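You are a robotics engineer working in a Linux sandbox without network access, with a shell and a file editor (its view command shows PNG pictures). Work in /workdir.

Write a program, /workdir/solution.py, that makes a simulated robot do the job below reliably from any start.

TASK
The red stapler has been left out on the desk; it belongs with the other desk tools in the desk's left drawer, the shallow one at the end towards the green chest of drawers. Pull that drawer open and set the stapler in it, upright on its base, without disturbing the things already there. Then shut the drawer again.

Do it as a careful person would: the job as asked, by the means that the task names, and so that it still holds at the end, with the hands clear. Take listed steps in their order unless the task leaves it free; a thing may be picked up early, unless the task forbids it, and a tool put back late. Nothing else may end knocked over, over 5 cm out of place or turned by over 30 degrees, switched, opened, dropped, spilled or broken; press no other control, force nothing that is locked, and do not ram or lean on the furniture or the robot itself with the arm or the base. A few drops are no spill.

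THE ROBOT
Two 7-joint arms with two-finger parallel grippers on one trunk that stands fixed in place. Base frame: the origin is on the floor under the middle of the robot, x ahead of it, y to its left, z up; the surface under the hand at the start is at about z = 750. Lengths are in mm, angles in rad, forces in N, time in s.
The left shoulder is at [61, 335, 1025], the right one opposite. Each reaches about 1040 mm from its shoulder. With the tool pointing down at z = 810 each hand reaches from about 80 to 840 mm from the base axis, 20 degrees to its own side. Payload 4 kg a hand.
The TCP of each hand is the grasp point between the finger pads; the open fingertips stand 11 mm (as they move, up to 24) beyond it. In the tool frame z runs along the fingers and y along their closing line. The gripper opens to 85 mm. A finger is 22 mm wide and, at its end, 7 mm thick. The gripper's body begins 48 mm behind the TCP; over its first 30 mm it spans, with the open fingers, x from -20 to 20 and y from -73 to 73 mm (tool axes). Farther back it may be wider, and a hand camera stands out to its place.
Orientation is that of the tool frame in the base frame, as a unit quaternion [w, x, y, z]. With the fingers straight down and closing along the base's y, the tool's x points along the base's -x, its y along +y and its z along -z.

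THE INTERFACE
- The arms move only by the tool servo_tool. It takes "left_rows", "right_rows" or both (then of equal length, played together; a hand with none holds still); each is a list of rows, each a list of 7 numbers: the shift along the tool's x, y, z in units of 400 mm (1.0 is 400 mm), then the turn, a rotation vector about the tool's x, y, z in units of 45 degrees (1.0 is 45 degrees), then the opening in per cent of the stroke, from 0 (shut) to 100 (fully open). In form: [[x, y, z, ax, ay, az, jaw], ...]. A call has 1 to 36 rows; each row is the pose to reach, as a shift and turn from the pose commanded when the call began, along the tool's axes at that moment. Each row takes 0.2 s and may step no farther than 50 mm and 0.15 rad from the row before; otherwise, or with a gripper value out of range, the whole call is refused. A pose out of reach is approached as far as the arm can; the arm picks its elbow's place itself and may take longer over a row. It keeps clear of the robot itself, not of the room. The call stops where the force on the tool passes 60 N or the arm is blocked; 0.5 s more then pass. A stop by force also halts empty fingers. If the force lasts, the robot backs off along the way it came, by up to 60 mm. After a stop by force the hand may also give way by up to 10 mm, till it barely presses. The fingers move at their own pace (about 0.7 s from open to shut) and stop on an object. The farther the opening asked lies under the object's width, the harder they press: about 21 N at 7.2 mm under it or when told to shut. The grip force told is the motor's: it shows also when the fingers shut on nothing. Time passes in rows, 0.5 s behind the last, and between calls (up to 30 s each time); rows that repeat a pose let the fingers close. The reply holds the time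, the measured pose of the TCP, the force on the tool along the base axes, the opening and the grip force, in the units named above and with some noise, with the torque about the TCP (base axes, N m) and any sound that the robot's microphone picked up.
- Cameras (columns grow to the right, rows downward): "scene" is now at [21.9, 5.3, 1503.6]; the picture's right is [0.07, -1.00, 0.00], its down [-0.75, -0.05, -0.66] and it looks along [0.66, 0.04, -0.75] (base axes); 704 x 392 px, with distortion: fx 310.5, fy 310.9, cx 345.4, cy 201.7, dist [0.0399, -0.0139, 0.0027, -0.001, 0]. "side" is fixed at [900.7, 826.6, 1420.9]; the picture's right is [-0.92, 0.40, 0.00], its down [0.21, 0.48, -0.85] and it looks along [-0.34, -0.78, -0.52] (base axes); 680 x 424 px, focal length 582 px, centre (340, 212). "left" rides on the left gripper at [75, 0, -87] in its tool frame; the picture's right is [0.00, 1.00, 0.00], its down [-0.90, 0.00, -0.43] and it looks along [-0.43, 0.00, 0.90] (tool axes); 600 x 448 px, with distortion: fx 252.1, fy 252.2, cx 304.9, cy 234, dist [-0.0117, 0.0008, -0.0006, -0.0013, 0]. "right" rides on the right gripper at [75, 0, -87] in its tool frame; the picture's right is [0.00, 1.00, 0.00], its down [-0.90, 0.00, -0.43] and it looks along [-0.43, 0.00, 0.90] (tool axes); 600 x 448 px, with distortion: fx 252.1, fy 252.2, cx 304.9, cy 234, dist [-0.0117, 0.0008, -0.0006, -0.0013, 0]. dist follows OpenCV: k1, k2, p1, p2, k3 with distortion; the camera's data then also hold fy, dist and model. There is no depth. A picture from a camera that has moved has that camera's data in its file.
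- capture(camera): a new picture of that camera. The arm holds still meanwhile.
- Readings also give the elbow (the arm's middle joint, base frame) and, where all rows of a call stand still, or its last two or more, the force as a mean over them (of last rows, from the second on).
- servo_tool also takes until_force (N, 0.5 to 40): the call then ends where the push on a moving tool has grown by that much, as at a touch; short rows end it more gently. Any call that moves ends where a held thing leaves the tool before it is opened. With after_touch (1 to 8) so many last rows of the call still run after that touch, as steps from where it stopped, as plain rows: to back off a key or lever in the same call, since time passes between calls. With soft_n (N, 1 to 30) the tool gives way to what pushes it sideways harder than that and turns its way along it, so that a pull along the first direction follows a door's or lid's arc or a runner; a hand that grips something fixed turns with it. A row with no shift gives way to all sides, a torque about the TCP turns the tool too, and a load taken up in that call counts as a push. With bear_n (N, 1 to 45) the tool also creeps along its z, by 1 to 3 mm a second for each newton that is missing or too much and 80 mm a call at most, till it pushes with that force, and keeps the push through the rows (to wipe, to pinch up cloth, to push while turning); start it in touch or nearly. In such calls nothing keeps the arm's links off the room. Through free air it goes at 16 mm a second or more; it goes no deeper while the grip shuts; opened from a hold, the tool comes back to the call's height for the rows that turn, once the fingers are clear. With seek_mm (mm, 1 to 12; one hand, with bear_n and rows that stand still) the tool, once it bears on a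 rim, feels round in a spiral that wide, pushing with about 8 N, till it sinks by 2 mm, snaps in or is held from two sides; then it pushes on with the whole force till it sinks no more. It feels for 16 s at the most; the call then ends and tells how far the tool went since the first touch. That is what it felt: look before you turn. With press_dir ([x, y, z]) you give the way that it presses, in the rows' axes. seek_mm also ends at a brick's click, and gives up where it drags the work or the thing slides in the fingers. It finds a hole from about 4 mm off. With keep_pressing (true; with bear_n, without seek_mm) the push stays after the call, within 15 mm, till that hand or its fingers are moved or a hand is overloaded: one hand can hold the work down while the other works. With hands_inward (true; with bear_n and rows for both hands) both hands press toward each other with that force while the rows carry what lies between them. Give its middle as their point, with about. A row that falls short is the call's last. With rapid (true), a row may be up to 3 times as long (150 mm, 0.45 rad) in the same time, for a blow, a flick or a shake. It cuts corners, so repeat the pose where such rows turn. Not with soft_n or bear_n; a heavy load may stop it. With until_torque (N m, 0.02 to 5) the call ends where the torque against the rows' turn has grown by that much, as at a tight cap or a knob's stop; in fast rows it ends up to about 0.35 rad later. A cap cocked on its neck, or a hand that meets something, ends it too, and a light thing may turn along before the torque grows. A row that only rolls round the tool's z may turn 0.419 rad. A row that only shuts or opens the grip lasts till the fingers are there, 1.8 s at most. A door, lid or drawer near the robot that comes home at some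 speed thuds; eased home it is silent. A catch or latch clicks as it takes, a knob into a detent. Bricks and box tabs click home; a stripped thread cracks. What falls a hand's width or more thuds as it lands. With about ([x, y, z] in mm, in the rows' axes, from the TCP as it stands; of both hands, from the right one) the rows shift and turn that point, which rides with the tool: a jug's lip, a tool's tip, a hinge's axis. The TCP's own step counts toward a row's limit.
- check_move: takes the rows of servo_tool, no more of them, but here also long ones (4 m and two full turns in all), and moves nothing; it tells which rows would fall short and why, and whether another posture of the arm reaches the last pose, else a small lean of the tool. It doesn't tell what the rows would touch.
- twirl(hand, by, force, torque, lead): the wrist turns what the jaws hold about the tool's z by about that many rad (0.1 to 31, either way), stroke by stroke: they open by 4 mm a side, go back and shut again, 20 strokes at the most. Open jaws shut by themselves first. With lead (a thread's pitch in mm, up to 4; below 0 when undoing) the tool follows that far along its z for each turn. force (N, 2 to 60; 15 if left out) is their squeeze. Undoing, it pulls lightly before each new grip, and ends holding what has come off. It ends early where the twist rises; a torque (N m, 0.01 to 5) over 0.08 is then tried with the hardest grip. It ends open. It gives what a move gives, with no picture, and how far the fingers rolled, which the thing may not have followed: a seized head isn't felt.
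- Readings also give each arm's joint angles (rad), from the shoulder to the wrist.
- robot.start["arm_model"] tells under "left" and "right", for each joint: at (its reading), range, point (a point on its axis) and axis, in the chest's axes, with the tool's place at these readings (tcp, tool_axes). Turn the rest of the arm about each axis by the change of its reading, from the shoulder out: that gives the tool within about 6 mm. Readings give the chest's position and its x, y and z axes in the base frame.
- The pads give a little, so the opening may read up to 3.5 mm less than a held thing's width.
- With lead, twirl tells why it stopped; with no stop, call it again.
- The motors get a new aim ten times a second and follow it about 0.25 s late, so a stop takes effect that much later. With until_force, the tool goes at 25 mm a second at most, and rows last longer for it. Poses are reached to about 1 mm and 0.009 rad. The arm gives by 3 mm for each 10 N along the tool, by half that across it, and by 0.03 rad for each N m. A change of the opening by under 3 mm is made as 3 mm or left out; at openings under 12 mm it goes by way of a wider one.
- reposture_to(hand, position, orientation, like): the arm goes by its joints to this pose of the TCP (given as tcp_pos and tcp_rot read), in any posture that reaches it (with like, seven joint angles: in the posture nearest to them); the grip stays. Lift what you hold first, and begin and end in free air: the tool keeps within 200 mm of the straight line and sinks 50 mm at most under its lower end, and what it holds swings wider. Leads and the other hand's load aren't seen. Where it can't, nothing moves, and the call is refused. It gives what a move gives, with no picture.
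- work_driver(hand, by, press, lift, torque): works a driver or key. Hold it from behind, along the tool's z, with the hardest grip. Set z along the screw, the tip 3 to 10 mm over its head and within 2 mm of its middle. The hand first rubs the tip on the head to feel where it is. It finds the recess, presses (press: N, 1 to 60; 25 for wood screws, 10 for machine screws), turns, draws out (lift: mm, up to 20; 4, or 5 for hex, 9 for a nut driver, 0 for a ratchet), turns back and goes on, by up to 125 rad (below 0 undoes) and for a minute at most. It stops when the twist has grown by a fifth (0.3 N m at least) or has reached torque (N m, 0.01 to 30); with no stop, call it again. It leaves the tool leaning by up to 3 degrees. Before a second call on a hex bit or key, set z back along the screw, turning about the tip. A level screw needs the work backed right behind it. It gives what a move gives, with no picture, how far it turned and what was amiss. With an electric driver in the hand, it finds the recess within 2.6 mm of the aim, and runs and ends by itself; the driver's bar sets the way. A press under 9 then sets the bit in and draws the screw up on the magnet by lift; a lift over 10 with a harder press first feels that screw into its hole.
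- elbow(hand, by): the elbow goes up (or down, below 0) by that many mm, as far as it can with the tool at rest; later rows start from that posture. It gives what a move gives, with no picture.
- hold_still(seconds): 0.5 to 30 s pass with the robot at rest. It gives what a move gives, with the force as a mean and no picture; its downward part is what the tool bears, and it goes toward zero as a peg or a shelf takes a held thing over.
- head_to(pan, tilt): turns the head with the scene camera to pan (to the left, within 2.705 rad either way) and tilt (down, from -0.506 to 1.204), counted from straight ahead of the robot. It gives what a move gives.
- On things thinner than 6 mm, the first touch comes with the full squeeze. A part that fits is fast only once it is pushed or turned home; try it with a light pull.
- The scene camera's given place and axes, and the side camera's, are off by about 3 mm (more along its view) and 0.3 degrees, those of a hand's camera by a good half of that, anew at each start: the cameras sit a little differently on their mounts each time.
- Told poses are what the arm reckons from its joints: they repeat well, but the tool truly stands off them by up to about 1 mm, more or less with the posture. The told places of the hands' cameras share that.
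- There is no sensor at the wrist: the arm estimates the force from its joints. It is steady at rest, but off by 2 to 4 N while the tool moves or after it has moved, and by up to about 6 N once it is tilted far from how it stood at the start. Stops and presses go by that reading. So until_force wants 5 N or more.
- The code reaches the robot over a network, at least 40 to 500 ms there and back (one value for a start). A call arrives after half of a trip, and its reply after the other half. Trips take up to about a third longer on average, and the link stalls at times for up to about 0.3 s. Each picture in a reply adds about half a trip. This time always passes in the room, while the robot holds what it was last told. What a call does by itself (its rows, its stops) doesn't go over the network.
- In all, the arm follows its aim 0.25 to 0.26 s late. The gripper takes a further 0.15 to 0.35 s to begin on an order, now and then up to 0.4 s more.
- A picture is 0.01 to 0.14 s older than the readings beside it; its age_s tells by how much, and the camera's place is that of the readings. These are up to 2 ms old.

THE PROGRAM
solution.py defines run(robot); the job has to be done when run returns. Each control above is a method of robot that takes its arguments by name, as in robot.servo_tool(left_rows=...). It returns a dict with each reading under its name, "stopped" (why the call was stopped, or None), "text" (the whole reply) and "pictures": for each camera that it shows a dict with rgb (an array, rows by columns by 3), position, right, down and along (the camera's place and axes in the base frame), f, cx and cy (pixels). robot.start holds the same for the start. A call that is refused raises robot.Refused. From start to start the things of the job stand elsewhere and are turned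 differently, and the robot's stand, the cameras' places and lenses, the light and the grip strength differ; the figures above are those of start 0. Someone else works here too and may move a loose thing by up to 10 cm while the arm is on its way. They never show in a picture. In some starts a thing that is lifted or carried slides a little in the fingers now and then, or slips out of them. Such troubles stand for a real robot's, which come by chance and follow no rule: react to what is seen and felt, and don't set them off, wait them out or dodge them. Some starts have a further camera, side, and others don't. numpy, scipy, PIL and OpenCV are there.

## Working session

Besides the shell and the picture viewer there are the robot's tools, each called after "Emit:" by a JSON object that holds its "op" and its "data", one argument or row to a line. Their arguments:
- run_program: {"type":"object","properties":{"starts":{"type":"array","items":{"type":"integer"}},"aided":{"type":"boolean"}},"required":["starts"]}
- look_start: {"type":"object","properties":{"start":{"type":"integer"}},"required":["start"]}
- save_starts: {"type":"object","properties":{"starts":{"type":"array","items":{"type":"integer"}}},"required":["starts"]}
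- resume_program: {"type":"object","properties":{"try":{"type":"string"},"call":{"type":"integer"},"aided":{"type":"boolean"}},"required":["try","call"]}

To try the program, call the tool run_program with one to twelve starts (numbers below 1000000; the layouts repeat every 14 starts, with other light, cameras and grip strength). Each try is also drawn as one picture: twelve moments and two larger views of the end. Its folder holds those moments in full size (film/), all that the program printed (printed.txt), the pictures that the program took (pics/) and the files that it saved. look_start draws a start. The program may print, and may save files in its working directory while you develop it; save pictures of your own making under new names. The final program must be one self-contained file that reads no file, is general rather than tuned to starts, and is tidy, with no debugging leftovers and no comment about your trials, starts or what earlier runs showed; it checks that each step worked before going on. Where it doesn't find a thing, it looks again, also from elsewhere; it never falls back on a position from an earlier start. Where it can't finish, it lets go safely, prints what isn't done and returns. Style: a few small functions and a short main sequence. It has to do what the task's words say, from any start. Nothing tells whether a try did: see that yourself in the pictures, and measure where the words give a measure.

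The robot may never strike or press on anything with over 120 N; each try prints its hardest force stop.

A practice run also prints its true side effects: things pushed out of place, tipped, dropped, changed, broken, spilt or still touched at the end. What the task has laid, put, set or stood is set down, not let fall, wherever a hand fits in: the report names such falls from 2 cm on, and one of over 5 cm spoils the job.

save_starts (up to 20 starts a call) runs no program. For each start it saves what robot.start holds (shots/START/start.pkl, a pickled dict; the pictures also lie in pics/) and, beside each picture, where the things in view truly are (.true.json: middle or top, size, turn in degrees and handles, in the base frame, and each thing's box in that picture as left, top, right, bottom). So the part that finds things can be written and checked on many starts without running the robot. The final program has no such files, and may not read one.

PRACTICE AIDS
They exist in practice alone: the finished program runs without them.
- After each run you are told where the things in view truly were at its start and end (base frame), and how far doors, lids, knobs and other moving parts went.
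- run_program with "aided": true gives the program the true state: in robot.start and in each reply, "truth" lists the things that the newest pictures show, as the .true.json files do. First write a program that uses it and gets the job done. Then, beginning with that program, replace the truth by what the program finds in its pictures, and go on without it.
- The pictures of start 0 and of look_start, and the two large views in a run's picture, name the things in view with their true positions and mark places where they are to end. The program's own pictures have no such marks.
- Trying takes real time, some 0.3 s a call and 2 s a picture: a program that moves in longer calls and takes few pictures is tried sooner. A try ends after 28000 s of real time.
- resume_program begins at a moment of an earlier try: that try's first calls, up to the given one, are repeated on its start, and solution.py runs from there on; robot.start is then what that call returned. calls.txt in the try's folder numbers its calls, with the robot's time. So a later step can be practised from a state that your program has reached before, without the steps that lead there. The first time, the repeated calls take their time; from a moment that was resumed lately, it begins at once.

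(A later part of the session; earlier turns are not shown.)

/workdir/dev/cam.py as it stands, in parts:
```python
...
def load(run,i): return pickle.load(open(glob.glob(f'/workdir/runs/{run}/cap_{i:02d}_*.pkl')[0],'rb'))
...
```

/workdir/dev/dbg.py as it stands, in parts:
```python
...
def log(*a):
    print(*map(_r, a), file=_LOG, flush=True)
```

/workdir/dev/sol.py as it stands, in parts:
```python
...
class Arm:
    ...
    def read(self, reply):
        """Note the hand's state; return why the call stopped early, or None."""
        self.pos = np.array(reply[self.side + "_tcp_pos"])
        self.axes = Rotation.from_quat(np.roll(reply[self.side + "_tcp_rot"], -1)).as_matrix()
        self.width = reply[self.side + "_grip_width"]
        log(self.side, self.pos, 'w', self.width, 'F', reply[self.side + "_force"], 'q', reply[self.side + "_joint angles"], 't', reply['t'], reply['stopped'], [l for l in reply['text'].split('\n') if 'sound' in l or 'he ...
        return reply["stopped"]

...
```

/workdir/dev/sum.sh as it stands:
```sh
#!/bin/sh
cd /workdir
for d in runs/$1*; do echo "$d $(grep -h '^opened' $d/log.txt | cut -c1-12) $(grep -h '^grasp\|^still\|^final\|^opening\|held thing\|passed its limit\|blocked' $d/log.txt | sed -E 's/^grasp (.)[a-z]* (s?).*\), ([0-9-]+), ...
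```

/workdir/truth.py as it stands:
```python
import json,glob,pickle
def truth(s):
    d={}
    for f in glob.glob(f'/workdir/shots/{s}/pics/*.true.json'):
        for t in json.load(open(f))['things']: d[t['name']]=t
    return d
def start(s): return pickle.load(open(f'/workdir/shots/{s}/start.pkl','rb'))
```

View /workdir/runs/015_start58/film.png

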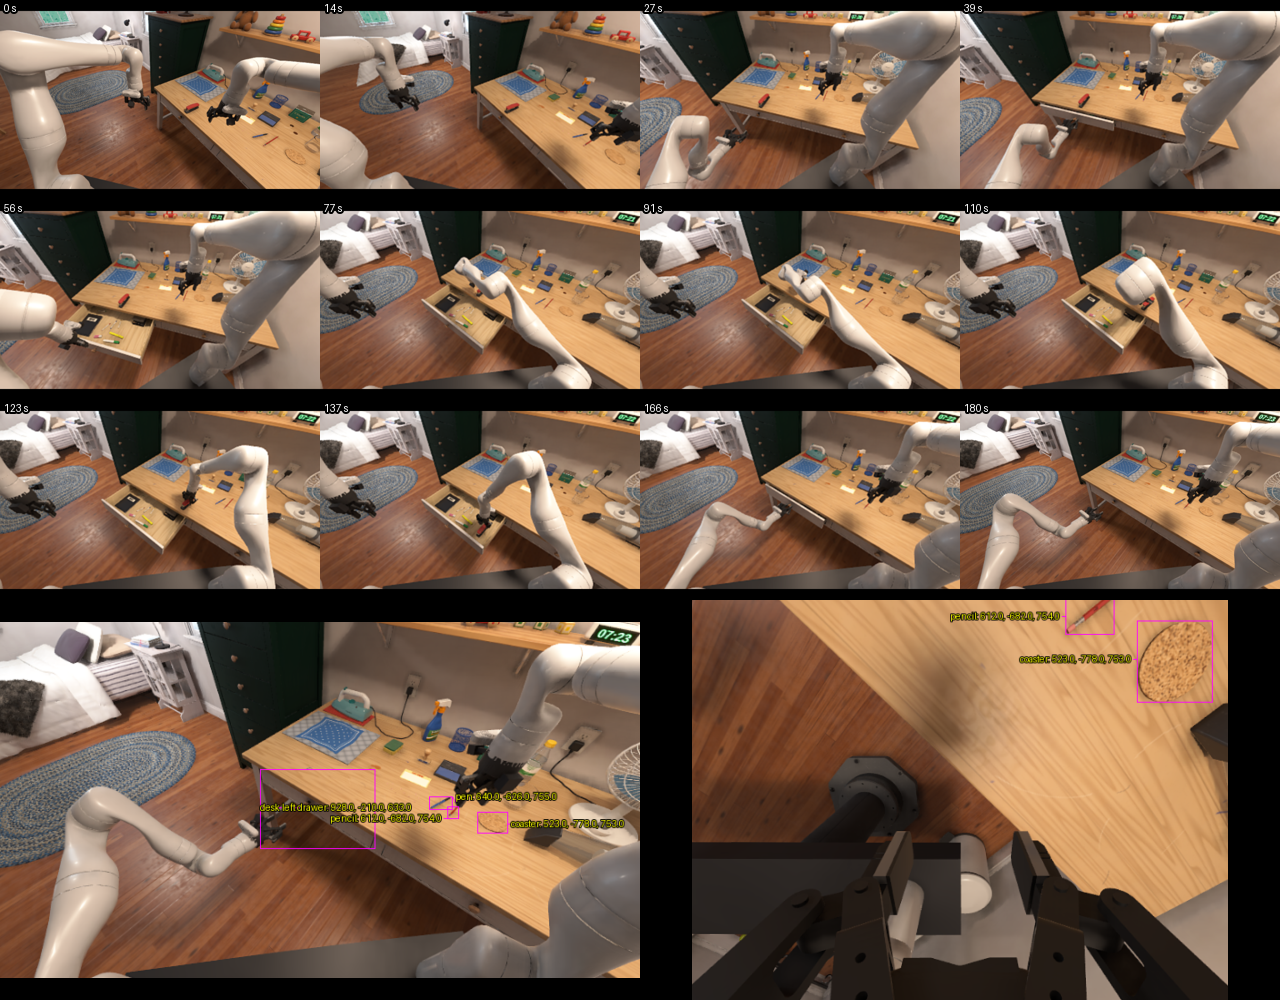

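Emit:
{"op": "run_program", "data": {
  "starts": [68,69,70,71,72,73,74,75,76,77,78,79]
}}

```text
start 68: the program ran to its end; ended at 121 s after 52 calls; force stops 0; side effects: none; picture: runs/016_start68/film.png
truly, at the start (base frame, mm): desk left drawer middle [955.0, 157.0, 633.0], slid to 0.0 (shut 0.0, open 380.0); stapler middle [830.0, -215.0, 766.0], turned -11.0 degrees; stapler arm middle [831.0, -215.0, 791.0], turned to -0.0 degrees (shut 0.0, open 9.0)
truly, at the end (base frame, mm): desk left drawer middle [614.0, 157.0, 633.0], slid to 341.1 (shut 0.0, open 380.0); stapler middle [581.0, -79.0, 623.0], turned 1.0 degrees; desk left drawer top [676.0, 157.0, 607.0], turned -90.0 degrees; marker pen middle [505.0, 102.0, 615.0], turned 8.0 degrees; eraser middle [516.0, 226.0, 613.0], turned -70.0 degrees; marker pen cap middle [512.0, 54.0, 615.0], turned 8.0 degrees; highlighter middle [566.0, 92.0, 615.0], turned -5.0 degrees; highlighter cap middle [562.0, 44.0, 615.0], turned -5.0 degrees; crayon middle [616.0, 216.0, 611.0], turned -20.0 degrees; crayon middle [656.0, 166.0, 611.0], turned -5.0 degrees; crayon middle [676.0, 116.0, 611.0], turned 10.0 degrees; stapler arm middle [582.0, -79.0, 648.0], turned to -0.0 degrees (shut 0.0, open 9.0); notebook cover middle [596.0, 376.0, 619.0], turned to -0.0 degrees (shut 0.0, open 175.0); notebook middle [596.0, 376.0, 612.0], turned -87.0 degrees; hole punch lever middle [746.0, -44.0, 665.0], turned to -0.0 degrees (shut 0.0, open 16.0); hole punch middle [756.0, -44.0, 626.0], turned -90.0 degrees
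truly, parts that move: desk left drawer slides from 0 (shut) to 380 (open) mm: 0 at the start, 0 to 341.1 on the way, 341.1 at the end; stapler arm turns from 0 (shut) to 9 (open) degrees: -0 at the start, -0 to 0.1 on the way, -0 at the end; notebook cover turns from 0 (shut) to 175 (open) degrees: -0 at the start, -0 to -0 on the way, -0 at the end; hole punch lever turns from 0 (shut) to 16 (open) degrees: -0 at the start, -0 to -0 on the way, -0 at the end; desk right drawer slides from 0 (shut) to 380 (open) mm: 0 at the start, 0 to 0 on the way, 0 at the end
Stopped, as the left hand could not go where it had to. Not done: shut the drawer.

start 69: the program ran to its end; ended at 186 s after 88 calls; force stops 0; side effects: none; picture: runs/016_start69/film.png
truly, at the start (base frame, mm): desk left drawer middle [964.0, -175.0, 633.0], slid to 0.0 (shut 0.0, open 380.0); stapler middle [723.0, -259.0, 766.0], turned -64.0 degrees; stapler arm middle [724.0, -261.0, 791.0], turned to -0.0 degrees (shut 0.0, open 9.0)
truly, at the end (base frame, mm): desk left drawer middle [964.0, -175.0, 633.0], slid to 0.0 (shut 0.0, open 380.0); stapler middle [773.0, -316.0, 623.0], turned -45.0 degrees; pen middle [674.0, -627.0, 755.0], turned -65.0 degrees; coaster middle [559.0, -742.0, 753.0], turned -135.0 degrees; pencil middle [646.0, -684.0, 754.0], turned -53.0 degrees
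truly, parts that move: desk left drawer slides from 0 (shut) to 380 (open) mm: 0 at the start, 0 to 334.7 on the way, 0 at the end; stapler arm turns from 0 (shut) to 9 (open) degrees: -0 at the start, -0 to 2.5 on the way, -0 at the end; notebook cover turns from 0 (shut) to 175 (open) degrees: -0 at the start, -0 to -0 on the way, -0 at the end; hole punch lever turns from 0 (shut) to 16 (open) degrees: -0 at the start, -0 to -0 on the way, -0 at the end
The stapler stands in the drawer, and the drawer is shut.

start 70: the program ran to its end; ended at 151 s after 64 calls; force stops 0; side effects: none; picture: runs/016_start70/film.png
truly, at the start (base frame, mm): desk left drawer middle [893.0, -175.0, 633.0], slid to 0.0 (shut 0.0, open 380.0); stapler middle [788.0, -326.0, 766.0], turned -144.0 degrees; stapler arm middle [787.0, -327.0, 791.0], turned to -0.0 degrees (shut 0.0, open 9.0); pen middle [598.0, -633.0, 755.0], turned -65.0 degrees; index card middle [771.0, -544.0, 750.0], its own corners [[785.0, -472.0, 750.0], [700.0, -566.0, 750.0], [757.0, -617.0, 750.0], [842.0, -523.0, 750.0]], 100% lying open; pencil middle [569.0, -689.0, 754.0], turned -53.0 degrees
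truly, at the end (base frame, mm): desk left drawer middle [893.0, -175.0, 633.0], slid to 0.0 (shut 0.0, open 380.0); stapler middle [704.0, -315.0, 623.0], turned 134.0 degrees; pen middle [598.0, -633.0, 755.0], turned -65.0 degrees; pencil middle [569.0, -689.0, 754.0], turned -53.0 degrees; coaster middle [488.0, -742.0, 753.0], turned -135.0 degrees
truly, parts that move: desk left drawer slides from 0 (shut) to 380 (open) mm: 0 at the start, 0 to 341.4 on the way, 0 at the end; stapler arm turns from 0 (shut) to 9 (open) degrees: -0 at the start, -0 to -0 on the way, -0 at the end; notebook cover turns from 0 (shut) to 175 (open) degrees: -0 at the start, -0 to -0 on the way, -0 at the end; hole punch lever turns from 0 (shut) to 16 (open) degrees: -0 at the start, -0 to -0 on the way, -0 at the end
The stapler stands in the drawer, and the drawer is shut.

start 71: the program ran to its end; ended at 162 s after 74 calls; force stops 0; side effects: none; picture: runs/016_start71/film.png
truly, at the start (base frame, mm): desk left drawer middle [964.0, -246.0, 633.0], slid to 0.0 (shut 0.0, open 380.0); stapler middle [784.0, -199.0, 766.0], turned -148.0 degrees; stapler arm middle [783.0, -199.0, 791.0], turned to -0.0 degrees (shut 0.0, open 9.0)
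truly, at the end (base frame, mm): desk left drawer middle [964.0, -246.0, 633.0], slid to 0.0 (shut 0.0, open 380.0); stapler middle [772.0, -385.0, 623.0], turned 135.0 degrees
truly, parts that move: desk left drawer slides from 0 (shut) to 380 (open) mm: 0 at the start, 0 to 337.8 on the way, 0 at the end; stapler arm turns from 0 (shut) to 9 (open) degrees: -0 at the start, -0 to 0.1 on the way, -0 at the end; notebook cover turns from 0 (shut) to 175 (open) degrees: -0 at the start, -0 to -0 on the way, -0 at the end; hole punch lever turns from 0 (shut) to 16 (open) degrees: -0 at the start, -0 to -0 on the way, -0 at the end
The stapler stands in the drawer, and the drawer is shut.

start 72: the program ran to its end; ended at 175 s after 81 calls; force stops 0; side effects: none; picture: runs/016_start72/film.png
truly, at the start (base frame, mm): desk left drawer middle [928.0, -210.0, 633.0], slid to 0.0 (shut 0.0, open 380.0); stapler middle [806.0, -147.0, 766.0], turned -48.0 degrees; stapler arm middle [807.0, -148.0, 791.0], turned to -0.0 degrees (shut 0.0, open 9.0); pen middle [640.0, -626.0, 755.0], turned -65.0 degrees
truly, at the end (base frame, mm): desk left drawer middle [928.0, -210.0, 633.0], slid to 0.0 (shut 0.0, open 380.0); stapler middle [734.0, -349.0, 623.0], turned -45.0 degrees; pen middle [640.0, -626.0, 755.0], turned -65.0 degrees; pencil middle [612.0, -682.0, 754.0], turned -53.0 degrees; coaster middle [523.0, -778.0, 753.0], turned -135.0 degrees
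truly, parts that move: desk left drawer slides from 0 (shut) to 380 (open) mm: 0 at the start, 0 to 338.9 on the way, 0 at the end; stapler arm turns from 0 (shut) to 9 (open) degrees: -0 at the start, -0 to -0 on the way, -0 at the end; notebook cover turns from 0 (shut) to 175 (open) degrees: -0 at the start, -0 to -0 on the way, -0 at the end; hole punch lever turns from 0 (shut) to 16 (open) degrees: -0 at the start, -0 to -0 on the way, -0 at the end
The stapler stands in the drawer, and the drawer is shut.

start 73: the program ran to its end; ended at 142 s after 64 calls; force stops 0; side effects: none; picture: runs/016_start73/film.png
truly, at the start (base frame, mm): desk left drawer middle [964.0, -246.0, 633.0], slid to 0.0 (shut 0.0, open 380.0); stapler middle [693.0, -416.0, 766.0], turned 128.0 degrees; stapler arm middle [692.0, -415.0, 791.0], turned to -0.0 degrees (shut 0.0, open 9.0)
truly, at the end (base frame, mm): desk left drawer middle [964.0, -246.0, 633.0], slid to 0.0 (shut 0.0, open 380.0); stapler middle [772.0, -387.0, 623.0], turned 135.0 degrees
truly, parts that move: desk left drawer slides from 0 (shut) to 380 (open) mm: 0 at the start, 0 to 340.9 on the way, 0 at the end; stapler arm turns from 0 (shut) to 9 (open) degrees: -0 at the start, -0 to -0 on the way, -0 at the end; notebook cover turns from 0 (shut) to 175 (open) degrees: -0 at the start, -0 to -0 on the way, -0 at the end; hole punch lever turns from 0 (shut) to 16 (open) degrees: -0 at the start, -0 to -0 on the way, -0 at the end
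The stapler stands in the drawer, and the drawer is shut.

start 74: the program ran to its end; ended at 187 s after 92 calls; force stops 0; side effects: none; picture: runs/016_start74/film.png
truly, at the start (base frame, mm): desk left drawer middle [964.0, -175.0, 633.0], slid to 0.0 (shut 0.0, open 380.0); stapler middle [922.0, -8.0, 766.0], turned -176.0 degrees; coaster middle [559.0, -742.0, 753.0], turned -135.0 degrees; pencil middle [645.0, -684.0, 754.0], turned -53.0 degrees; pen middle [673.0, -628.0, 755.0], turned -65.0 degrees; desk right drawer middle [430.0, -709.0, 633.0], slid to 0.0 (shut 0.0, open 380.0); tumbler middle [644.0, -884.0, 796.0], turned -135.0 degrees; hand vacuum middle [355.0, -961.0, 826.0], turned -135.0 degrees
truly, at the end (base frame, mm): desk left drawer middle [964.0, -175.0, 633.0], slid to 0.0 (shut 0.0, open 380.0); stapler middle [773.0, -320.0, 623.0], turned 136.0 degrees; pen middle [673.0, -628.0, 755.0], turned -65.0 degrees; coaster middle [559.0, -742.0, 753.0], turned -135.0 degrees; pencil middle [645.0, -684.0, 754.0], turned -53.0 degrees
truly, parts that move: desk left drawer slides from 0 (shut) to 380 (open) mm: 0 at the start, 0 to 341.2 on the way, 0 at the end; desk right drawer slides from 0 (shut) to 380 (open) mm: 0 at the start, 0 to 0 on the way, 0 at the end; stapler arm turns from 0 (shut) to 9 (open) degrees: -0 at the start, -0 to 0.8 on the way, -0 at the end; notebook cover turns from 0 (shut) to 175 (open) degrees: -0 at the start, -0 to -0 on the way, -0 at the end; hole punch lever turns from 0 (shut) to 16 (open) degrees: -0 at the start, -0 to -0 on the way, -0 at the end
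The stapler stands in the drawer, and the drawer is shut.

start 75: the program ran to its end; ended at 147 s after 64 calls; force stops 0; side effects: none; picture: runs/016_start75/film.png
truly, at the start (base frame, mm): desk left drawer middle [964.0, -246.0, 633.0], slid to 0.0 (shut 0.0, open 380.0); stapler middle [693.0, -328.0, 766.0], turned -165.0 degrees; stapler arm middle [692.0, -328.0, 791.0], turned to -0.0 degrees (shut 0.0, open 9.0); pen middle [708.0, -664.0, 755.0], turned -65.0 degrees; pencil middle [680.0, -720.0, 754.0], turned -53.0 degrees; index card middle [842.0, -615.0, 750.0], its own corners [[856.0, -542.0, 750.0], [771.0, -637.0, 750.0], [827.0, -688.0, 750.0], [912.0, -593.0, 750.0]], 100% lying open
truly, at the end (base frame, mm): desk left drawer middle [964.0, -246.0, 633.0], slid to 0.0 (shut 0.0, open 380.0); stapler middle [772.0, -385.0, 623.0], turned 135.0 degrees; stapler arm middle [771.0, -384.0, 648.0], turned to -0.0 degrees (shut 0.0, open 9.0)
truly, parts that move: desk left drawer slides from 0 (shut) to 380 (open) mm: 0 at the start, 0 to 339.2 on the way, 0 at the end; stapler arm turns from 0 (shut) to 9 (open) degrees: -0 at the start, -0 to -0 on the way, -0 at the end; notebook cover turns from 0 (shut) to 175 (open) degrees: -0 at the start, -0 to -0 on the way, -0 at the end; hole punch lever turns from 0 (shut) to 16 (open) degrees: -0 at the start, -0 to -0 on the way, -0 at the end
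The stapler stands in the drawer, and the drawer is shut.

start 76: the program ran to its end; ended at 152 s after 65 calls; force stops 0; side effects: none; picture: runs/016_start76/film.png
truly, at the start (base frame, mm): desk left drawer middle [928.0, -210.0, 633.0], slid to 0.0 (shut 0.0, open 380.0); stapler middle [724.0, -423.0, 766.0], turned 38.0 degrees; stapler arm middle [725.0, -422.0, 791.0], turned to -0.0 degrees (shut 0.0, open 9.0); pen middle [643.0, -658.0, 755.0], turned -65.0 degrees; pencil middle [615.0, -714.0, 754.0], turned -53.0 degrees; index card middle [806.0, -580.0, 750.0], its own corners [[820.0, -507.0, 750.0], [735.0, -602.0, 750.0], [792.0, -652.0, 750.0], [877.0, -558.0, 750.0]], 100% lying open
truly, at the end (base frame, mm): desk left drawer middle [928.0, -210.0, 633.0], slid to 0.0 (shut 0.0, open 380.0); stapler middle [732.0, -345.0, 623.0], turned -45.0 degrees; pen middle [643.0, -658.0, 755.0], turned -65.0 degrees; pencil middle [615.0, -714.0, 754.0], turned -53.0 degrees; coaster middle [523.0, -778.0, 753.0], turned -135.0 degrees; stapler arm middle [733.0, -346.0, 648.0], turned to -0.0 degrees (shut 0.0, open 9.0)
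truly, parts that move: desk left drawer slides from 0 (shut) to 380 (open) mm: 0 at the start, 0 to 339.5 on the way, 0 at the end; stapler arm turns from 0 (shut) to 9 (open) degrees: -0 at the start, -0 to 0.2 on the way, -0 at the end; notebook cover turns from 0 (shut) to 175 (open) degrees: -0 at the start, -0 to -0 on the way, -0 at the end; hole punch lever turns from 0 (shut) to 16 (open) degrees: -0 at the start, -0 to -0 on the way, -0 at the end
The stapler stands in the drawer, and the drawer is shut.

start 77: the program ran to its end; ended at 145 s after 64 calls; force stops 0; side effects: none; picture: runs/016_start77/film.png
truly, at the start (base frame, mm): desk left drawer middle [964.0, -246.0, 633.0], slid to 0.0 (shut 0.0, open 380.0); stapler middle [748.0, -175.0, 766.0], turned 45.0 degrees; stapler arm middle [749.0, -174.0, 791.0], turned to -0.0 degrees (shut 0.0, open 9.0)
truly, at the end (base frame, mm): desk left drawer middle [964.0, -246.0, 633.0], slid to 0.0 (shut 0.0, open 380.0); stapler middle [771.0, -390.0, 623.0], turned -44.0 degrees
truly, parts that move: desk left drawer slides from 0 (shut) to 380 (open) mm: 0 at the start, 0 to 336.8 on the way, 0 at the end; stapler arm turns from 0 (shut) to 9 (open) degrees: -0 at the start, -0 to 0.2 on the way, -0 at the end; notebook cover turns from 0 (shut) to 175 (open) degrees: -0 at the start, -0 to -0 on the way, -0 at the end; hole punch lever turns from 0 (shut) to 16 (open) degrees: -0 at the start, -0 to -0 on the way, -0 at the end
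The stapler stands in the drawer, and the drawer is shut.

start 78: the program ran to its end; ended at 146 s after 65 calls; force stops 0; side effects: none; picture: runs/016_start78/film.png
truly, at the start (base frame, mm): desk left drawer middle [964.0, -246.0, 633.0], slid to 0.0 (shut 0.0, open 380.0); stapler middle [837.0, -358.0, 766.0], turned -112.0 degrees
truly, at the end (base frame, mm): desk left drawer middle [964.0, -246.0, 633.0], slid to 0.0 (shut 0.0, open 380.0); stapler middle [771.0, -386.0, 623.0], turned 135.0 degrees; pen middle [674.0, -660.0, 755.0], turned -65.0 degrees
truly, parts that move: desk left drawer slides from 0 (shut) to 380 (open) mm: 0 at the start, 0 to 335.6 on the way, 0 at the end; stapler arm turns from 0 (shut) to 9 (open) degrees: -0 at the start, -0 to 2.8 on the way, -0 at the end; notebook cover turns from 0 (shut) to 175 (open) degrees: -0 at the start, -0 to -0 on the way, -0 at the end; hole punch lever turns from 0 (shut) to 16 (open) degrees: -0 at the start, -0 to -0 on the way, -0 at the end
The stapler stands in the drawer, and the drawer is shut.

start 79: the program ran to its end; ended at 159 s after 74 calls; force stops 0; side effects: none; picture: runs/016_start79/film.png
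truly, at the start (base frame, mm): desk left drawer middle [964.0, -246.0, 633.0], slid to 0.0 (shut 0.0, open 380.0); stapler middle [638.0, -423.0, 766.0], turned -138.0 degrees; stapler arm middle [637.0, -424.0, 791.0], turned to -0.0 degrees (shut 0.0, open 9.0)
truly, at the end (base frame, mm): desk left drawer middle [964.0, -246.0, 633.0], slid to -0.0 (shut 0.0, open 380.0); stapler middle [770.0, -389.0, 623.0], turned 135.0 degrees
truly, parts that move: desk left drawer slides from 0 (shut) to 380 (open) mm: 0 at the start, 0 to 339.1 on the way, -0 at the end; stapler arm turns from 0 (shut) to 9 (open) degrees: -0 at the start, -0 to 3.9 on the way, -0 at the end; notebook cover turns from 0 (shut) to 175 (open) degrees: -0 at the start, -0 to -0 on the way, -0 at the end; hole punch lever turns from 0 (shut) to 16 (open) degrees: -0 at the start, -0 to -0 on the way, -0 at the end
The stapler stands in the drawer, and the drawer is shut.
```

```bash
cd /workdir; dev/sum.sh 016
```

```text
runs/016_start68 opened 338.9 Gr(15,0) s(0,0) s(0,-0) F(-156,-233)  z=641.9 Stopped, as the left hand could not go where it had to. Not done: shut the drawer.
runs/016_start69 opened 337.8 Gr(0,0) s(6,-0) s(6,-0) LOST[535.2 -77.7 686.1] Gr(6,0) s(5,-0) s(6,0) F(-157,-233) o1.13  z=639.7 
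runs/016_start70 opened 340.9 Gr(6,0) s(-3,0) s(-3,0) F(-161,-233) o0.23  z=639.9 
runs/016_start71 opened 338.4 Gr(9,0) s(-0,0) Gr(21,0) s(2,0) s(1,0) F(-155,-235) o-0.5  z=643.2 
runs/016_start72 opened 340.2 Gr(33,0) s(-1,-0) s(-1,-0) Gr(0,0) s(1,0) s(1,-0) F(-161,-235) o0.46  z=643.2 
runs/016_start73 opened 339.7 Gr(0,0) s(-2,-2) s(-3,-1) F(-157,-234) o1.35  z=638.5 
runs/016_start74 opened 340.5 Gr(45,0) s(9,-0) s(10,-1) Gr(0,0) s(-2,-0) still None Gr(0,0) s(-2,0) s(-2,-0) F(-159,-233) o-0.9  z=638.8 
runs/016_start75 opened 339.2 Gr(0,0) s(-1,0) s(-2,1) F(-158,-232) o0.07  z=638.6 
runs/016_start76 opened 339.8 Gr(0,0) s(1,0) s(1,0) F(-167,-233) o-0.6  z=659.9 
runs/016_start77 opened 339.7 Gr(3,0) s(1,0) s(2,-0) F(-158,-234) o5.11  z=640. 
runs/016_start78 opened 337.5 Gr(24,-6) s(-0,0) s(-0,0) F(-155,-235) o-0.8  z=662.7 
runs/016_start79 opened 339.9 Gr(0,0) s(33,-51) Gr(0,0) s(-1,-0) s(-1,0) F(-159,-237) o0.02  z=655.1 
```

```bash
cd /workdir; cat runs/016_start68/log.txt | cut -c1-260; tail -5 runs/016_start68/calls.txt | cut -c1-600; dev/sum.sh 016_start69; grep -n -B8 -A12 'held thing' runs/016_start69/log.txt | cut -c1-220
```

```text
left [498.8 214.6 968.2] w 85.2 F [0.0, 0.0, 0.0] q [-0.201, 0.51, -0.7, 1.574, 0.347, 1.185, 2.576] t 0.0 None []
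right [ 494.5 -225.9 1056.6] w 85.2 F [0.0, 0.0, 0.0] q [-0.421, 0.548, -1.115, 1.395, 0.489, 1.492, 2.471] t 0.0 None []
left [ 400.5  469.8 1050.2] w 85.2 F [0.5, -2.5, -1.6] q [-0.576, 0.161, -0.218, 1.676, 0.038, 1.307, 0.347] t 7.3 None []
right [ 399.6 -469.8 1049.8] w 85.2 F [1.0, -0.4, 1.0] q [-0.668, 0.168, -0.326, 1.674, 0.058, 1.309, 0.332] t 14.3 None []
desk [732.6 162.3 655. ] 0.178
left [532.8 161.8 714.8] w 85.2 F [0.1, -0.5, -2.5] q [0.894, 1.503, 0.124, 2.244, -0.794, -1.63, -0.532] t 27.7 None []
left [532.8 161.9 714.7] w 85.2 F [0.0, -0.1, -2.2] q [0.894, 1.503, 0.124, 2.244, -0.794, -1.63, -0.532] t 28.6 None []
left [643.9 103.  640.2] w 85.2 F [-1.4, -0.2, -2.6] q [0.85, 1.635, 0.188, 1.71, -0.803, -1.398, -0.281] t 30.6 None []
left [643.7 213.  639.7] w 85.2 F [0.2, -2.6, -1.6] q [0.703, 1.7, 0.314, 1.871, -0.616, -1.538, -0.51] t 32.4 None []
intersect [735.6 157.7 658.9] [0.071, 0.071] [[35.189, 28.899], [34.58, 28.87]]
left [703.3 156.8 660.6] w 60.4 F [0.6, -0.2, -3.1] q [0.724, 1.597, 0.314, 1.716, -0.628, -1.328, -0.361] t 34.1 None []
left [728.8 158.3 660.4] w 60.4 F [-0.3, 0.3, -1.4] q [0.696, 1.593, 0.33, 1.644, -0.614, -1.267, -0.333] t 35.8 None []
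left [728.7 157.8 660.5] w 35.2 F [-4.0, -4.0, -1.7] q [0.698, 1.595, 0.332, 1.644, -0.613, -1.271, -0.333] t 38.0 None []
left [671.8 157.9 660.8] w 35.6 F [5.3, -1.8, -2.5] q [0.759, 1.607, 0.283, 1.787, -0.672, -1.405, -0.387] t 41.1 None []
left [392.1 157.7 665.4] w 35.6 F [5.9, -1.9, -2.6] q [0.89, 1.248, -0.037, 2.503, -0.625, -1.178, -0.485] t 53.0 None []
left [392.  157.7 665.3] w 60.8 F [2.0, -2.4, -2.8] q [0.89, 1.246, -0.037, 2.503, -0.628, -1.173, -0.485] t 55.3 None []
left [368.4 156.4 663.5] w 60.8 F [0.9, -2.4, -2.8] q [0.75, 1.319, -0.295, 2.531, -0.752, -1.384, -0.34] t 56.4 None []
left [370.5 156.4 820.5] w 60.8 F [-0.7, -2.2, -3.4] q [-0.239, 1.351, -1.735, 2.241, -1.688, -1.635, 1.126] t 59.6 None []
opened 338.962
left [533.5 157.7 951.8] w 60.8 F [-0.5, -0.2, -2.6] q [-0.326, 1.166, -1.806, 1.749, -1.702, -1.689, 1.67] t 61.5 None []
spots [[49.6, [-156.962, -235.0]], [36.267, [-110.962, -211.0]], [36.0, [-110.962, -195.0]]]
left [ 399.9  469.5 1050.2] w 60.8 F [-0.4, -4.2, -3.2] q [-0.597, 0.162, -0.243, 1.674, 0.04, 1.311, 0.344] t 71.8 None []
right [ 771.6 -175.7 1007.9] w 85.2 F [1.5, 0.9, 0.6] q [0.108, 0.887, -0.335, 0.682, 0.286, 1.292, -0.103] t 77.0 None []
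right [ 783.3 -258.5 1007.4] w 85.2 F [1.7, -0.6, 1.9] q [-0.021, 0.874, -0.356, 0.719, 0.298, 1.264, -0.106] t 78.6 None []
intersect [ 829.  -212.8  795.5] [0.069, 0.069] [[138.891, 35.267], [139.706, 35.514]]
cover [array([ 829. , -212.8,  795.5]), array([ 1. , -0.2, -0. ]), 138.593, 35.232] -11.945 [92.197, -370.767]
grasp right [array([ 1. , -0.2, -0. ]), 15, 0]
right [ 810.2 -209.7  856.3] w 75.2 F [0.6, -1.8, 1.0] q [0.147, 1.115, -0.195, 0.651, 0.314, 1.152, -0.518] t 80.8 None []
still 0.676 0.031 -1.0 144.556 36.261
right [ 828.5 -213.2  784.1] w 75.2 F [0.6, 0.7, 2.7] q [0.147, 1.248, -0.182, 0.581, 0.312, 1.086, -0.508] t 84.8 None []
still 0.997 -0.441 -1.0 117.799 36.893
right [ 828.8 -213.2  785. ] w 35.6 F [0.8, 0.2, 2.5] q [0.147, 1.246, -0.182, 0.583, 0.312, 1.086, -0.51] t 87.0 None []
right [ 829.  -212.1  804.7] w 35.6 F [0.4, 0.7, -0.6] q [0.15, 1.23, -0.182, 0.555, 0.307, 1.129, -0.501] t 88.3 None []
spots [[49.6, [-156.962, -235.0]], [36.267, [-110.962, -211.0]], [36.267, [-110.962, -211.0]]]
right [806.5 -77.4 803.1] w 35.6 F [0.5, -0.3, -1.7] q [0.321, 1.279, -0.202, 0.443, 0.302, 1.189, -0.436] t 90.5 None []
right [579.9 -78.4 806.5] w 35.6 F [0.2, -1.0, -0.2] q [0.443, 0.763, -0.122, 1.611, 0.405, 0.581, -0.841] t 93.6 None []
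right [578.8 -77.2 685.8] w 35.6 F [-0.2, 0.8, -1.6] q [0.51, 0.984, -0.012, 1.637, 0.443, 0.321, -0.916] t 95.7 None []
right [579.4 -78.1 642.3] w 35.6 F [0.9, 0.1, -1.4] q [0.532, 1.075, 0.024, 1.616, 0.44, 0.246, -0.934] t 98.7 stopped in row 10 (right hand): the force on the tool changed by as much as was asked; the commanded pose now lies on the row's line, as far along as
right [579.3 -77.5 641.9] w 35.6 F [-0.4, -0.5, 3.1] q [0.543, 1.075, 0.038, 1.623, 0.438, 0.232, -0.946] t 99.8 None []
right [579.  -77.8 642.1] w 56.8 F [0.8, 0.0, 0.5] q [0.543, 1.075, 0.037, 1.621, 0.436, 0.236, -0.944] t 102.0 None []
right [564.8 -77.7 694.2] w 56.8 F [1.3, -1.8, -0.4] q [0.545, 0.951, 0.017, 1.691, 0.422, 0.295, -0.93] t 103.0 None []
right [565.2 -77.6 859.8] w 56.8 F [0.2, -0.6, 1.2] q [0.461, 0.651, -0.113, 1.623, 0.333, 0.668, -0.787] t 104.9 None []
right [518.5 -61.1 863.8] w 56.8 F [1.2, 1.2, 1.1] q [0.281, 0.578, -0.361, 1.824, 0.447, 0.489, -0.384] t 106.6 None []
right [ 555.7 -135.8  863.6] w 56.8 F [0.1, 0.3, 0.9] q [0.134, 0.579, -0.34, 1.813, 0.398, 0.494, -0.34] t 108.1 None []
intersect [579.4 -76.5 652.8] [0.137, 0.137] [[138.21, 35.426], [140.642, 35.772]]
final [array([579.4, -76.5, 652.8]), array([1., 0., 0.]), 139.425, 35.462] [-156.883, -233.778]
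right [ 399.5 -469.7 1050.3] w 56.8 F [1.1, -0.3, 1.4] q [-0.607, 0.159, -0.248, 1.677, 0.038, 1.306, 0.354] t 111.8 None []
left [370.8 156.8 819. ] w 60.8 F [-1.1, -0.2, -3.1] q [0.464, 0.438, -0.161, 2.26, 0.511, 0.347, -1.084] t 115.0 None []
left [369.3 155.7 705.1] w 60.8 F [-1.0, -2.6, -2.1] q [0.056, 1.735, -1.332, 2.532, 2.166, 2.042, -2.534] t 120.9 None []
48 108.1 s servo_tool
49 108.3 s capture
50 111.8 s reposture_to
51 115.0 s servo_tool
52 120.9 s servo_tool
runs/016_start69 opened 337.8 Gr(0,0) s(6,-0) s(6,-0) LOST[535.2 -77.7 686.1] Gr(6,0) s(5,-0) s(6,0) F(-157,-233) o1.13  z=639.7 
29-still 6.276 -0.617 -1.0 156.919 37.179
30-right [ 723.9 -259.   782. ] w 75.1 F [0.1, -0.2, -0.8] q [0.089, 1.11, -0.04, 0.855, 0.037, 1.175, -1.229] t 88.4 None []
31-still 6.318 -0.525 -1.0 151.499 41.519
32-right [ 724.1 -259.4  782. ] w 36.0 F [-1.6, -1.1, 0.4] q [0.089, 1.112, -0.04, 0.853, 0.037, 1.176, -1.229] t 91.0 None []
33-right [ 724.1 -258.   801.1] w 36.0 F [-1.0, 0.2, -3.9] q [0.091, 1.091, -0.038, 0.836, 0.033, 1.215, -1.229] t 92.3 None []
34-spots [[50.4, [-155.849, -235.0]], [36.078, [-109.849, -211.0]], [36.0, [-109.849, -195.0]]]
35-right [ 695.8 -239.8  802.8] w 36.0 F [-0.6, -0.6, -3.4] q [0.086, 1.019, -0.134, 1.0, 0.131, 1.124, -1.002] t 93.9 None []
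36-right [536.4 -81.3 802. ] w 35.5 F [-0.1, -0.1, -1.1] q [0.417, 0.803, -0.108, 1.489, 0.105, 0.855, -1.346] t 97.0 None []
37:right [535.2 -77.7 686.1] w 0.0 F [-0.3, 0.1, 1.2] q [0.422, 1.011, -0.099, 1.511, 0.129, 0.628, -1.368] t 99.0 stopped in row 6 (right hand): the held thing left the tool; the commanded pose is now the measured one [
38-right [535.4 -77.8 686. ] w 55.7 F [-1.4, -0.2, -1.4] q [0.422, 1.009, -0.099, 1.511, 0.127, 0.628, -1.37] t 101.0 None []
39-right [535.1 -78.6 741.1] w 55.7 F [-0.6, 0.6, -1.4] q [0.417, 0.906, -0.106, 1.515, 0.112, 0.726, -1.36] t 102.3 None []
40-right [535.7 -77.6 860.5] w 55.7 F [0.4, 0.1, -2.3] q [0.414, 0.721, -0.115, 1.435, 0.08, 0.99, -1.335] t 103.9 None []
41-right [ 673.2 -222.7 1006.2] w 55.7 F [-0.8, -0.7, -1.5] q [-0.035, 0.597, -0.374, 1.25, 0.267, 1.031, -0.166] t 106.4 None []
42-right [ 682.1 -305.3 1006.8] w 55.7 F [-2.2, -1.2, -0.3] q [-0.159, 0.585, -0.337, 1.265, 0.223, 1.007, -0.14] t 108.0 None []
43-right [ 399.3 -469.8 1050.3] w 55.7 F [0.0, 0.2, -1.6] q [-0.627, 0.162, -0.278, 1.674, 0.049, 1.309, 0.34] t 110.7 None []
44-right [490.1 -78.4 866. ] w 55.7 F [-1.5, -1.0, -0.6] q [0.255, 0.522, -0.374, 1.927, 0.442, 0.445, -0.393] t 116.3 None []
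45-right [ 524.1 -150.4  863.6] w 55.7 F [0.0, -0.5, -1.2] q [0.122, 0.518, -0.335, 1.932, 0.407, 0.433, -0.361] t 118.6 None []
46-intersect [544.6 -88.2 657.9] [0.196, 0.196] [[141.352, 35.214], [145.264, 34.13]]
47-cover [array([544.6, -88.2, 657.9]), array([ 0.7, -0.7, -0. ]), 141.695, 33.291] -43.959 [-144.017, -234.76]
48-grasp right [array([ 0.7, -0.7, -0. ]), 6, 0]
49-right [539.5 -83.7 859.7] w 74.9 F [-0.6, -0.8, -1.0] q [0.532, 0.7, 0.002, 1.477, 0.124, 0.941, -1.372] t 122.4 None []
```

View /workdir/runs/016_start68/film.png

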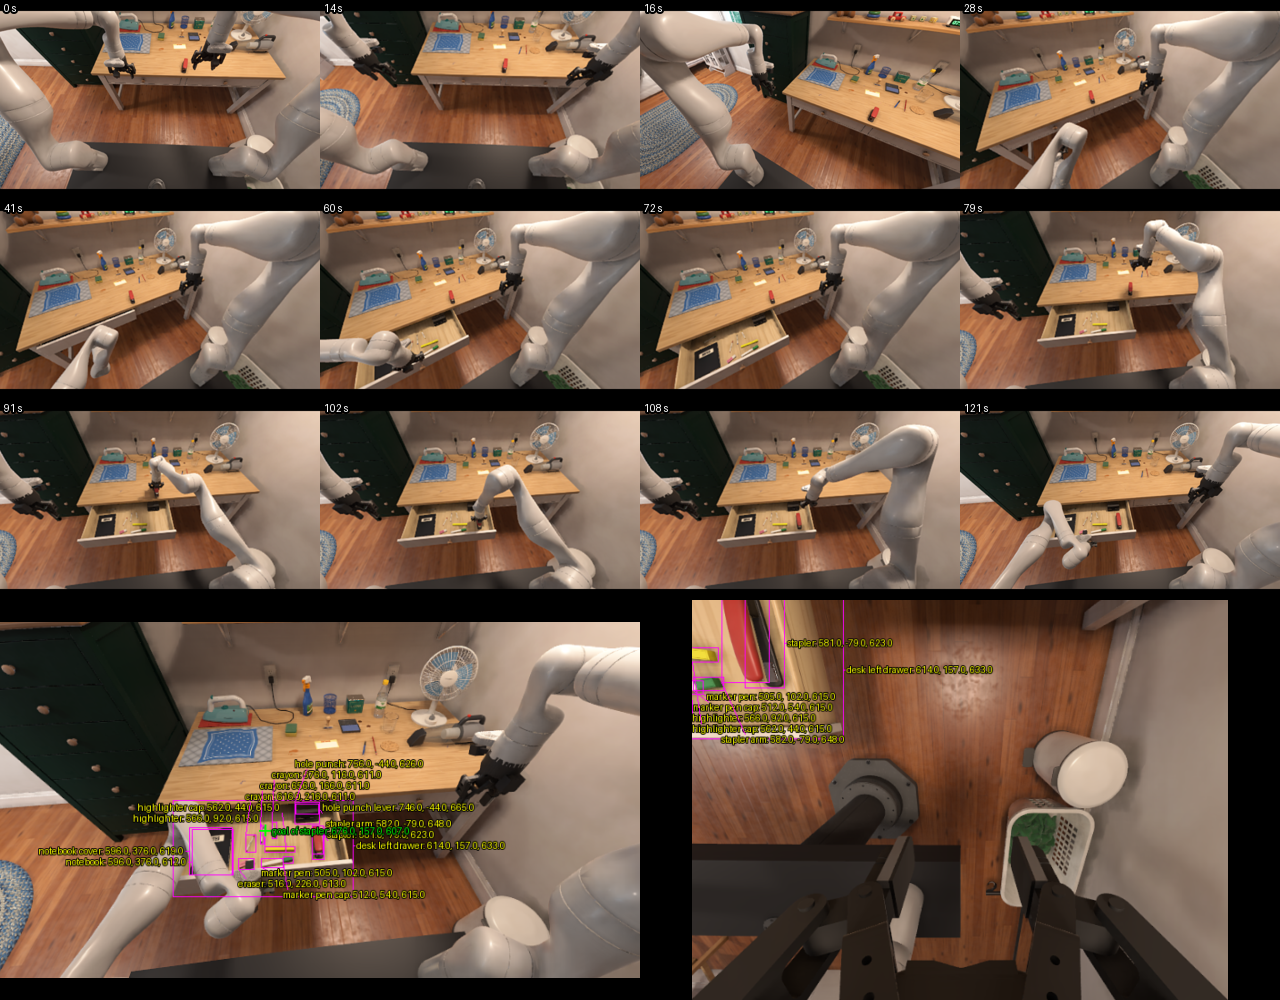

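```bash
cd /workdir; python3 - <<'E'
import pickle,numpy as np,glob,re
s=pickle.load(open(glob.glob('shots/*/start.pkl')[0],'rb'))
m=s['arm_model']['left']
for k in m: print(k, np.round(m[k],3).tolist())
for d in sorted(glob.glob('runs/*')):
    try: L=open(d+'/log.txt').read().split('\n')
    except: continue
    q=np.array([eval(re.search(r' q (\[.*?\])',l).group(1)) for l in L if ' q [' in l][2:])
    if len(q)==0: continue
    st=int(re.search(r'start(\d+)',d).group(1))
    if d>'runs/010' and (st%14==12 or d>'runs/015'):
        dk=[l for l in L if l.startswith('desk')]
        print(d[5:], st%14, dk[0][5:] if dk else '', np.round(abs(q).max(0),2))
E
for d in runs/*_start12 runs/*_start26 runs/*_start40 runs/*_start54; do echo $d; grep -A4 '^final' $d/log.txt | tail -n2 | cut -c1-130; grep -B2 '^opened' $d/log.txt | head -2| cut -c1-130; done 2>/dev/null | tail -40
```

```text
at [0.083, 0.609, -0.568, 1.37, 0.331, 1.257, 2.471]
range [[-3.054, 3.054], [-2.199, 2.199], [-3.054, 3.054], [0.035, 2.531], [-3.054, 3.054], [-2.042, 2.042], [-3.054, 3.054]]
point [[60.0, 330.0, -128.4], [60.4, 335.4, 0.0], [181.0, 331.7, 172.5], [297.7, 316.5, 347.0], [449.7, 188.2, 284.5], [528.5, 125.5, 251.7], [528.4, 125.7, 84.2]]
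axis [[0.0, 0.0, -1.0], [0.083, 0.996, 0.0], [0.57, -0.048, 0.82], [0.51, 0.804, -0.308], [0.745, -0.591, -0.31], [0.622, 0.783, 0.002], [0.0, 0.002, -1.0]]
runs/004_start12
runs/007_start12
runs/013_start12
runs/008_start26
left [370.8 156.4 660.6] w 60.8 F [-1.3, -2.1, 0.4] q [0.215, 1.759, -0.942, 2.512, 2.41, 2.053, -2.82] t 129.6 None []
left [394.7 155.8 661.4] w 60.8 F [-0.2, -1.0, 0.6] q [0.176, 1.651, -0.895, 2.471, 2.416, 1.895, -2.772] t 131.2 None []
left [372.4 154.1 662.3] w 60.8 F [-0.6, -1.9, 0.9] q [0.843, 1.292, -0.159, 2.531, -0.677, -1.292, -0.442] t 55.0 None []
left [374.3 154.7 820.4] w 60.8 F [1.1, -2.3, 0.3] q [-0.264, 1.145, -1.546, 2.234, -1.728, -1.36, 1.178] t 57.5 None []
runs/009_start40
left [373.4 157.2 659. ] w 60.9 F [-0.7, 1.2, -0.7] q [0.251, 1.686, -0.864, 2.512, 2.403, 1.958, -2.892] t 114.9 None []
left [398.7 158.  659.7] w 60.9 F [-1.3, 0.4, -0.6] q [0.178, 1.621, -0.86, 2.468, 2.424, 1.852, -2.8] t 116.5 None []
left [376.8 156.7 662.8] w 60.9 F [-1.2, 0.3, -1.3] q [0.894, 1.278, -0.084, 2.525, -0.649, -1.232, -0.501] t 53.8 None []
left [378.8 157.2 819.7] w 60.9 F [-1.2, 2.0, 0.4] q [-0.223, 0.826, -1.211, 2.225, -1.857, -0.932, 1.332] t 56.7 None []
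runs/014_start54
left [377.  151.7 657. ] w 60.5 F [-0.2, -0.7, 1.6] q [1.166, 1.285, 0.208, 2.506, -0.51, -1.018, -0.796] t 214.3 None []
left [401.8 149.5 657.6] w 60.5 F [-1.8, 0.0, 2.2] q [1.11, 1.251, 0.246, 2.464, -0.456, -0.967, -0.749] t 216.9 None []
left [379.3 145.6 658.8] w 59.9 F [-1.4, -0.6, 0.6] q [0.93, 1.26, -0.07, 2.487, -0.677, -1.168, -0.499] t 58.8 None []
left [381.6 150.7 820.6] w 59.9 F [-1.1, -1.2, -0.6] q [1.059, 0.49, 0.632, 2.253, -0.572, 0.374, 0.003] t 61.3 None []Traceback (most recent call last):
  File "<stdin>", line 4, in <module>
    return _wrapfunc(a, 'round', decimals=decimals, out=out)
    return _wrapit(obj, method, *args, **kwds)
    result = getattr(arr, method)(*args, **kwds)
numpy._core._exceptions._UFuncOutputCastingError: Cannot cast ufunc 'multiply' output from dtype('float64') to dtype('bool') with casting rule 'same_kind'
```

```bash
cd /workdir; python3 - <<'E'
import pickle,numpy as np,glob,re
s=pickle.load(open(glob.glob('shots/*/start.pkl')[0],'rb'))
m=s['arm_model']['left']
for k in m:
    if k not in('at','range','point','axis'): print(k, m[k])
np.set_printoptions(precision=2,suppress=True,linewidth=200)
for d in sorted(glob.glob('runs/01[56]*'),key=lambda d:int(re.search(r'start(\d+)',d).group(1))%14):
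    L=open(d+'/log.txt').read().split('\n')
    st=int(re.search(r'start(\d+)',d).group(1))
    dk=[l for l in L if l.startswith('desk')]
    o=[]
    for side in('left','right'):
        q=np.array([eval(re.search(r' q (\[.*?\])',l).group(1)) for l in L if ' q [' in l and l.startswith(side)][1:])
        o.append(str(abs(q).max(0))+f' {q[:,3].min():.2f}')
    print(st, st%14, dk[0][5:], *o)
E
cat dev/t6.py | head -30
```

```text
slides [False, False, False, False, False, False, False]
tcp [528.4, 126.0, -57.8]
tool_axes [[-1.0, 0.001, -0.0001], [0.001, 1.0, 0.0022], [0.0001, 0.0022, -1.0]]
56 0 [731.6 -26.6 655. ] -45.157 [0.86 1.84 0.98 2.34 2.27 1.73 2.03] 1.34 [0.69 1.26 0.39 2.15 0.45 1.41 1.54] 0.51
70 0 [749.8 -11.9 655. ] -44.815 [0.87 1.85 0.99 2.33 2.27 1.66 2.03] 1.35 [0.7  1.27 0.36 2.15 0.43 1.42 1.47] 0.49
71 1 [800.6 -93.4 655. ] -44.999 [0.81 1.78 0.95 2.12 2.23 1.53 2.24] 0.96 [0.93 1.3  0.47 2.05 0.3  1.31 1.51] 0.52
57 1 [823.6 -84.4 655. ] -44.76 [0.79 1.78 0.9  2.14 2.26 1.47 2.26] 0.96 [0.65 1.22 0.41 2.05 0.46 1.31 1.45] 0.64
58 2 [779.7 -37.7 655. ] -44.54 [0.85 1.79 0.98 2.24 2.23 1.64 2.13] 1.19 [0.92 1.37 0.71 2.11 0.68 1.31 1.98] 0.55
72 2 [784.2 -47.7 655. ] -44.926 [0.84 1.8  0.98 2.23 2.24 1.61 2.13] 1.18 [0.68 1.3  0.62 2.1  0.69 1.31 1.74] 0.56
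59 3 [805.1 -98.4 655. ] -45.027 [0.82 1.79 0.95 2.12 2.22 1.5  2.24] 0.95 [0.68 1.07 0.39 2.04 0.48 1.31 1.24] 0.96
73 3 [809.5 -87.2 655. ] -44.933 [0.8  1.78 0.92 2.12 2.25 1.5  2.24] 0.97 [0.66 1.06 0.35 2.05 0.44 1.31 1.23] 0.94
74 4 [803.2 -17.2 655. ] -44.431 [0.82 1.85 1.25 2.14 2.   1.7  2.  ] 1.08 [0.67 1.36 0.72 2.23 0.75 1.31 1.56] 0.52
60 4 [819.7  -9.8 655. ] -44.738 [0.82 1.87 1.25 2.13 2.   1.67 1.99] 1.07 [0.64 1.34 0.71 2.24 0.75 1.31 1.59] 0.59
75 5 [801.5 -89.6 655. ] -44.694 [0.82 1.77 0.95 2.12 2.23 1.53 2.26] 0.97 [0.63 1.06 0.34 2.05 0.4  1.31 1.19] 0.96
61 5 [790.1 -90.  655. ] -44.536 [0.84 1.77 0.97 2.13 2.21 1.58 2.26] 0.97 [0.61 1.04 0.33 2.06 0.41 1.31 1.17] 0.99
62 6 [773.1 -45.6 655. ] -44.561 [0.83 1.79 0.93 2.23 2.28 1.63 2.16] 1.18 [0.62 1.14 0.37 2.03 0.42 1.36 1.27] 0.77
76 6 [778.  -54.1 655. ] -44.817 [0.96 1.81 1.31 2.24 1.99 1.74 2.02] 1.18 [0.62 1.16 0.36 2.11 0.4  1.38 1.26] 0.73
63 7 [819.4 -83.2 655. ] -44.953 [0.79 1.78 0.9  2.13 2.26 1.47 2.25] 0.96 [0.61 1.23 0.4  2.06 0.44 1.41 1.29] 0.58
77 7 [829.6 -78.5 655. ] -44.902 [0.91 1.77 1.11 2.13 2.09 1.55 2.2 ] 0.99 [0.65 1.23 0.43 2.05 0.48 1.41 1.33] 0.58
64 8 [820.6 -77.5 655. ] -44.516 [0.78 1.77 0.87 2.13 2.29 1.48 2.29] 0.97 [1.2  1.38 0.84 2.03 0.3  1.33 1.4 ] 0.43
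78 8 [810.1 -92.  655. ] -45.201 [0.8  1.78 0.92 2.12 2.25 1.5  2.25] 0.96 [1.08 1.37 0.68 2.06 0.23 1.32 1.35] 0.41
65 9 [810.9 -92.2 655. ] -45.163 [0.8  1.78 0.92 2.12 2.24 1.49 2.25] 0.95 [0.59 1.07 0.39 2.04 0.35 1.31 1.13] 1.02
79 9 [806.1 -97.3 655. ] -44.89 [0.82 1.78 0.95 2.12 2.23 1.51 2.25] 0.95 [0.67 1.1  0.46 2.06 0.43 1.31 1.2 ] 0.90
66 10 [783.2  25.5 655. ] -44.801 [0.86 1.9  1.35 2.21 1.96 1.8  1.84] 1.24 [0.94 1.28 0.47 2.   0.47 1.37 1.81] 0.52
67 11 [823.9 -81.1 655. ] -44.535 [0.79 1.79 0.87 2.13 2.29 1.46 2.29] 0.97 [0.67 1.22 0.43 2.06 0.53 1.43 1.62] 0.54
68 12 [732.6 162.3 655. ] 0.178 [0.89 1.74 1.81 2.53 2.17 2.04 2.53] 1.64 [0.67 1.28 0.36 1.82 0.45 1.31 0.95] 0.44
69 13 [815.4 -24.8 655. ] -45.092 [0.82 1.86 1.24 2.11 2.   1.65 2.01] 1.05 [0.66 1.11 0.37 1.95 0.45 1.33 1.45] 0.77
import sys; sys.path.insert(0,'/workdir')
from truth import *
import numpy as np, sol
sol.log=lambda *a:None
class R: start=start(0)
arms=[sol.Arm(R,s) for s in ('left','right')]
print([ (s,[np.round(r,2).tolist() for r in R.start['arm_model'][s]['range']]) for s in ('right',)], arms[0].shoulder)
rng=np.random.default_rng(0)
for s in range(14):
    t=truth(s); t.update(truth(s+14)); d=t['desk left drawer']; inw=-np.array(d['axis']); inw/=np.linalg.norm(inw)
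    desk=sol.Desk(np.array(d['handles'][0]),inw); desk.opening=340
    c=np.array(t['stapler']['centre'])*[1,1,0]+[0,0,750]; yaw=t['stapler']['yaw']
    g0=sol.plan_grasp(arms,desk,sol.Blob(c+[0,0,43],sol.turned([1,0,0],yaw),140,35)); res=[]
    while len(res)<60:
        p=c+sol.turned([rng.uniform(50,100),0,0],rng.uniform(0,360))
        if desk.depth_left(p)[0]<15: continue
        res.append(sol.plan_grasp(arms,desk,sol.Blob(p+[0,0,43],sol.turned([1,0,0],yaw+rng.uniform(-25,25)),140,35)))
    print(s,g0.arm.side,g0.pitch,g0.roll,'none',sum(g is None for g in res),'rolled',sum(g is not None and abs(g.roll)>6 for g in res),'staged',sum(g is not None and g.pitch>30 for g in res))
```

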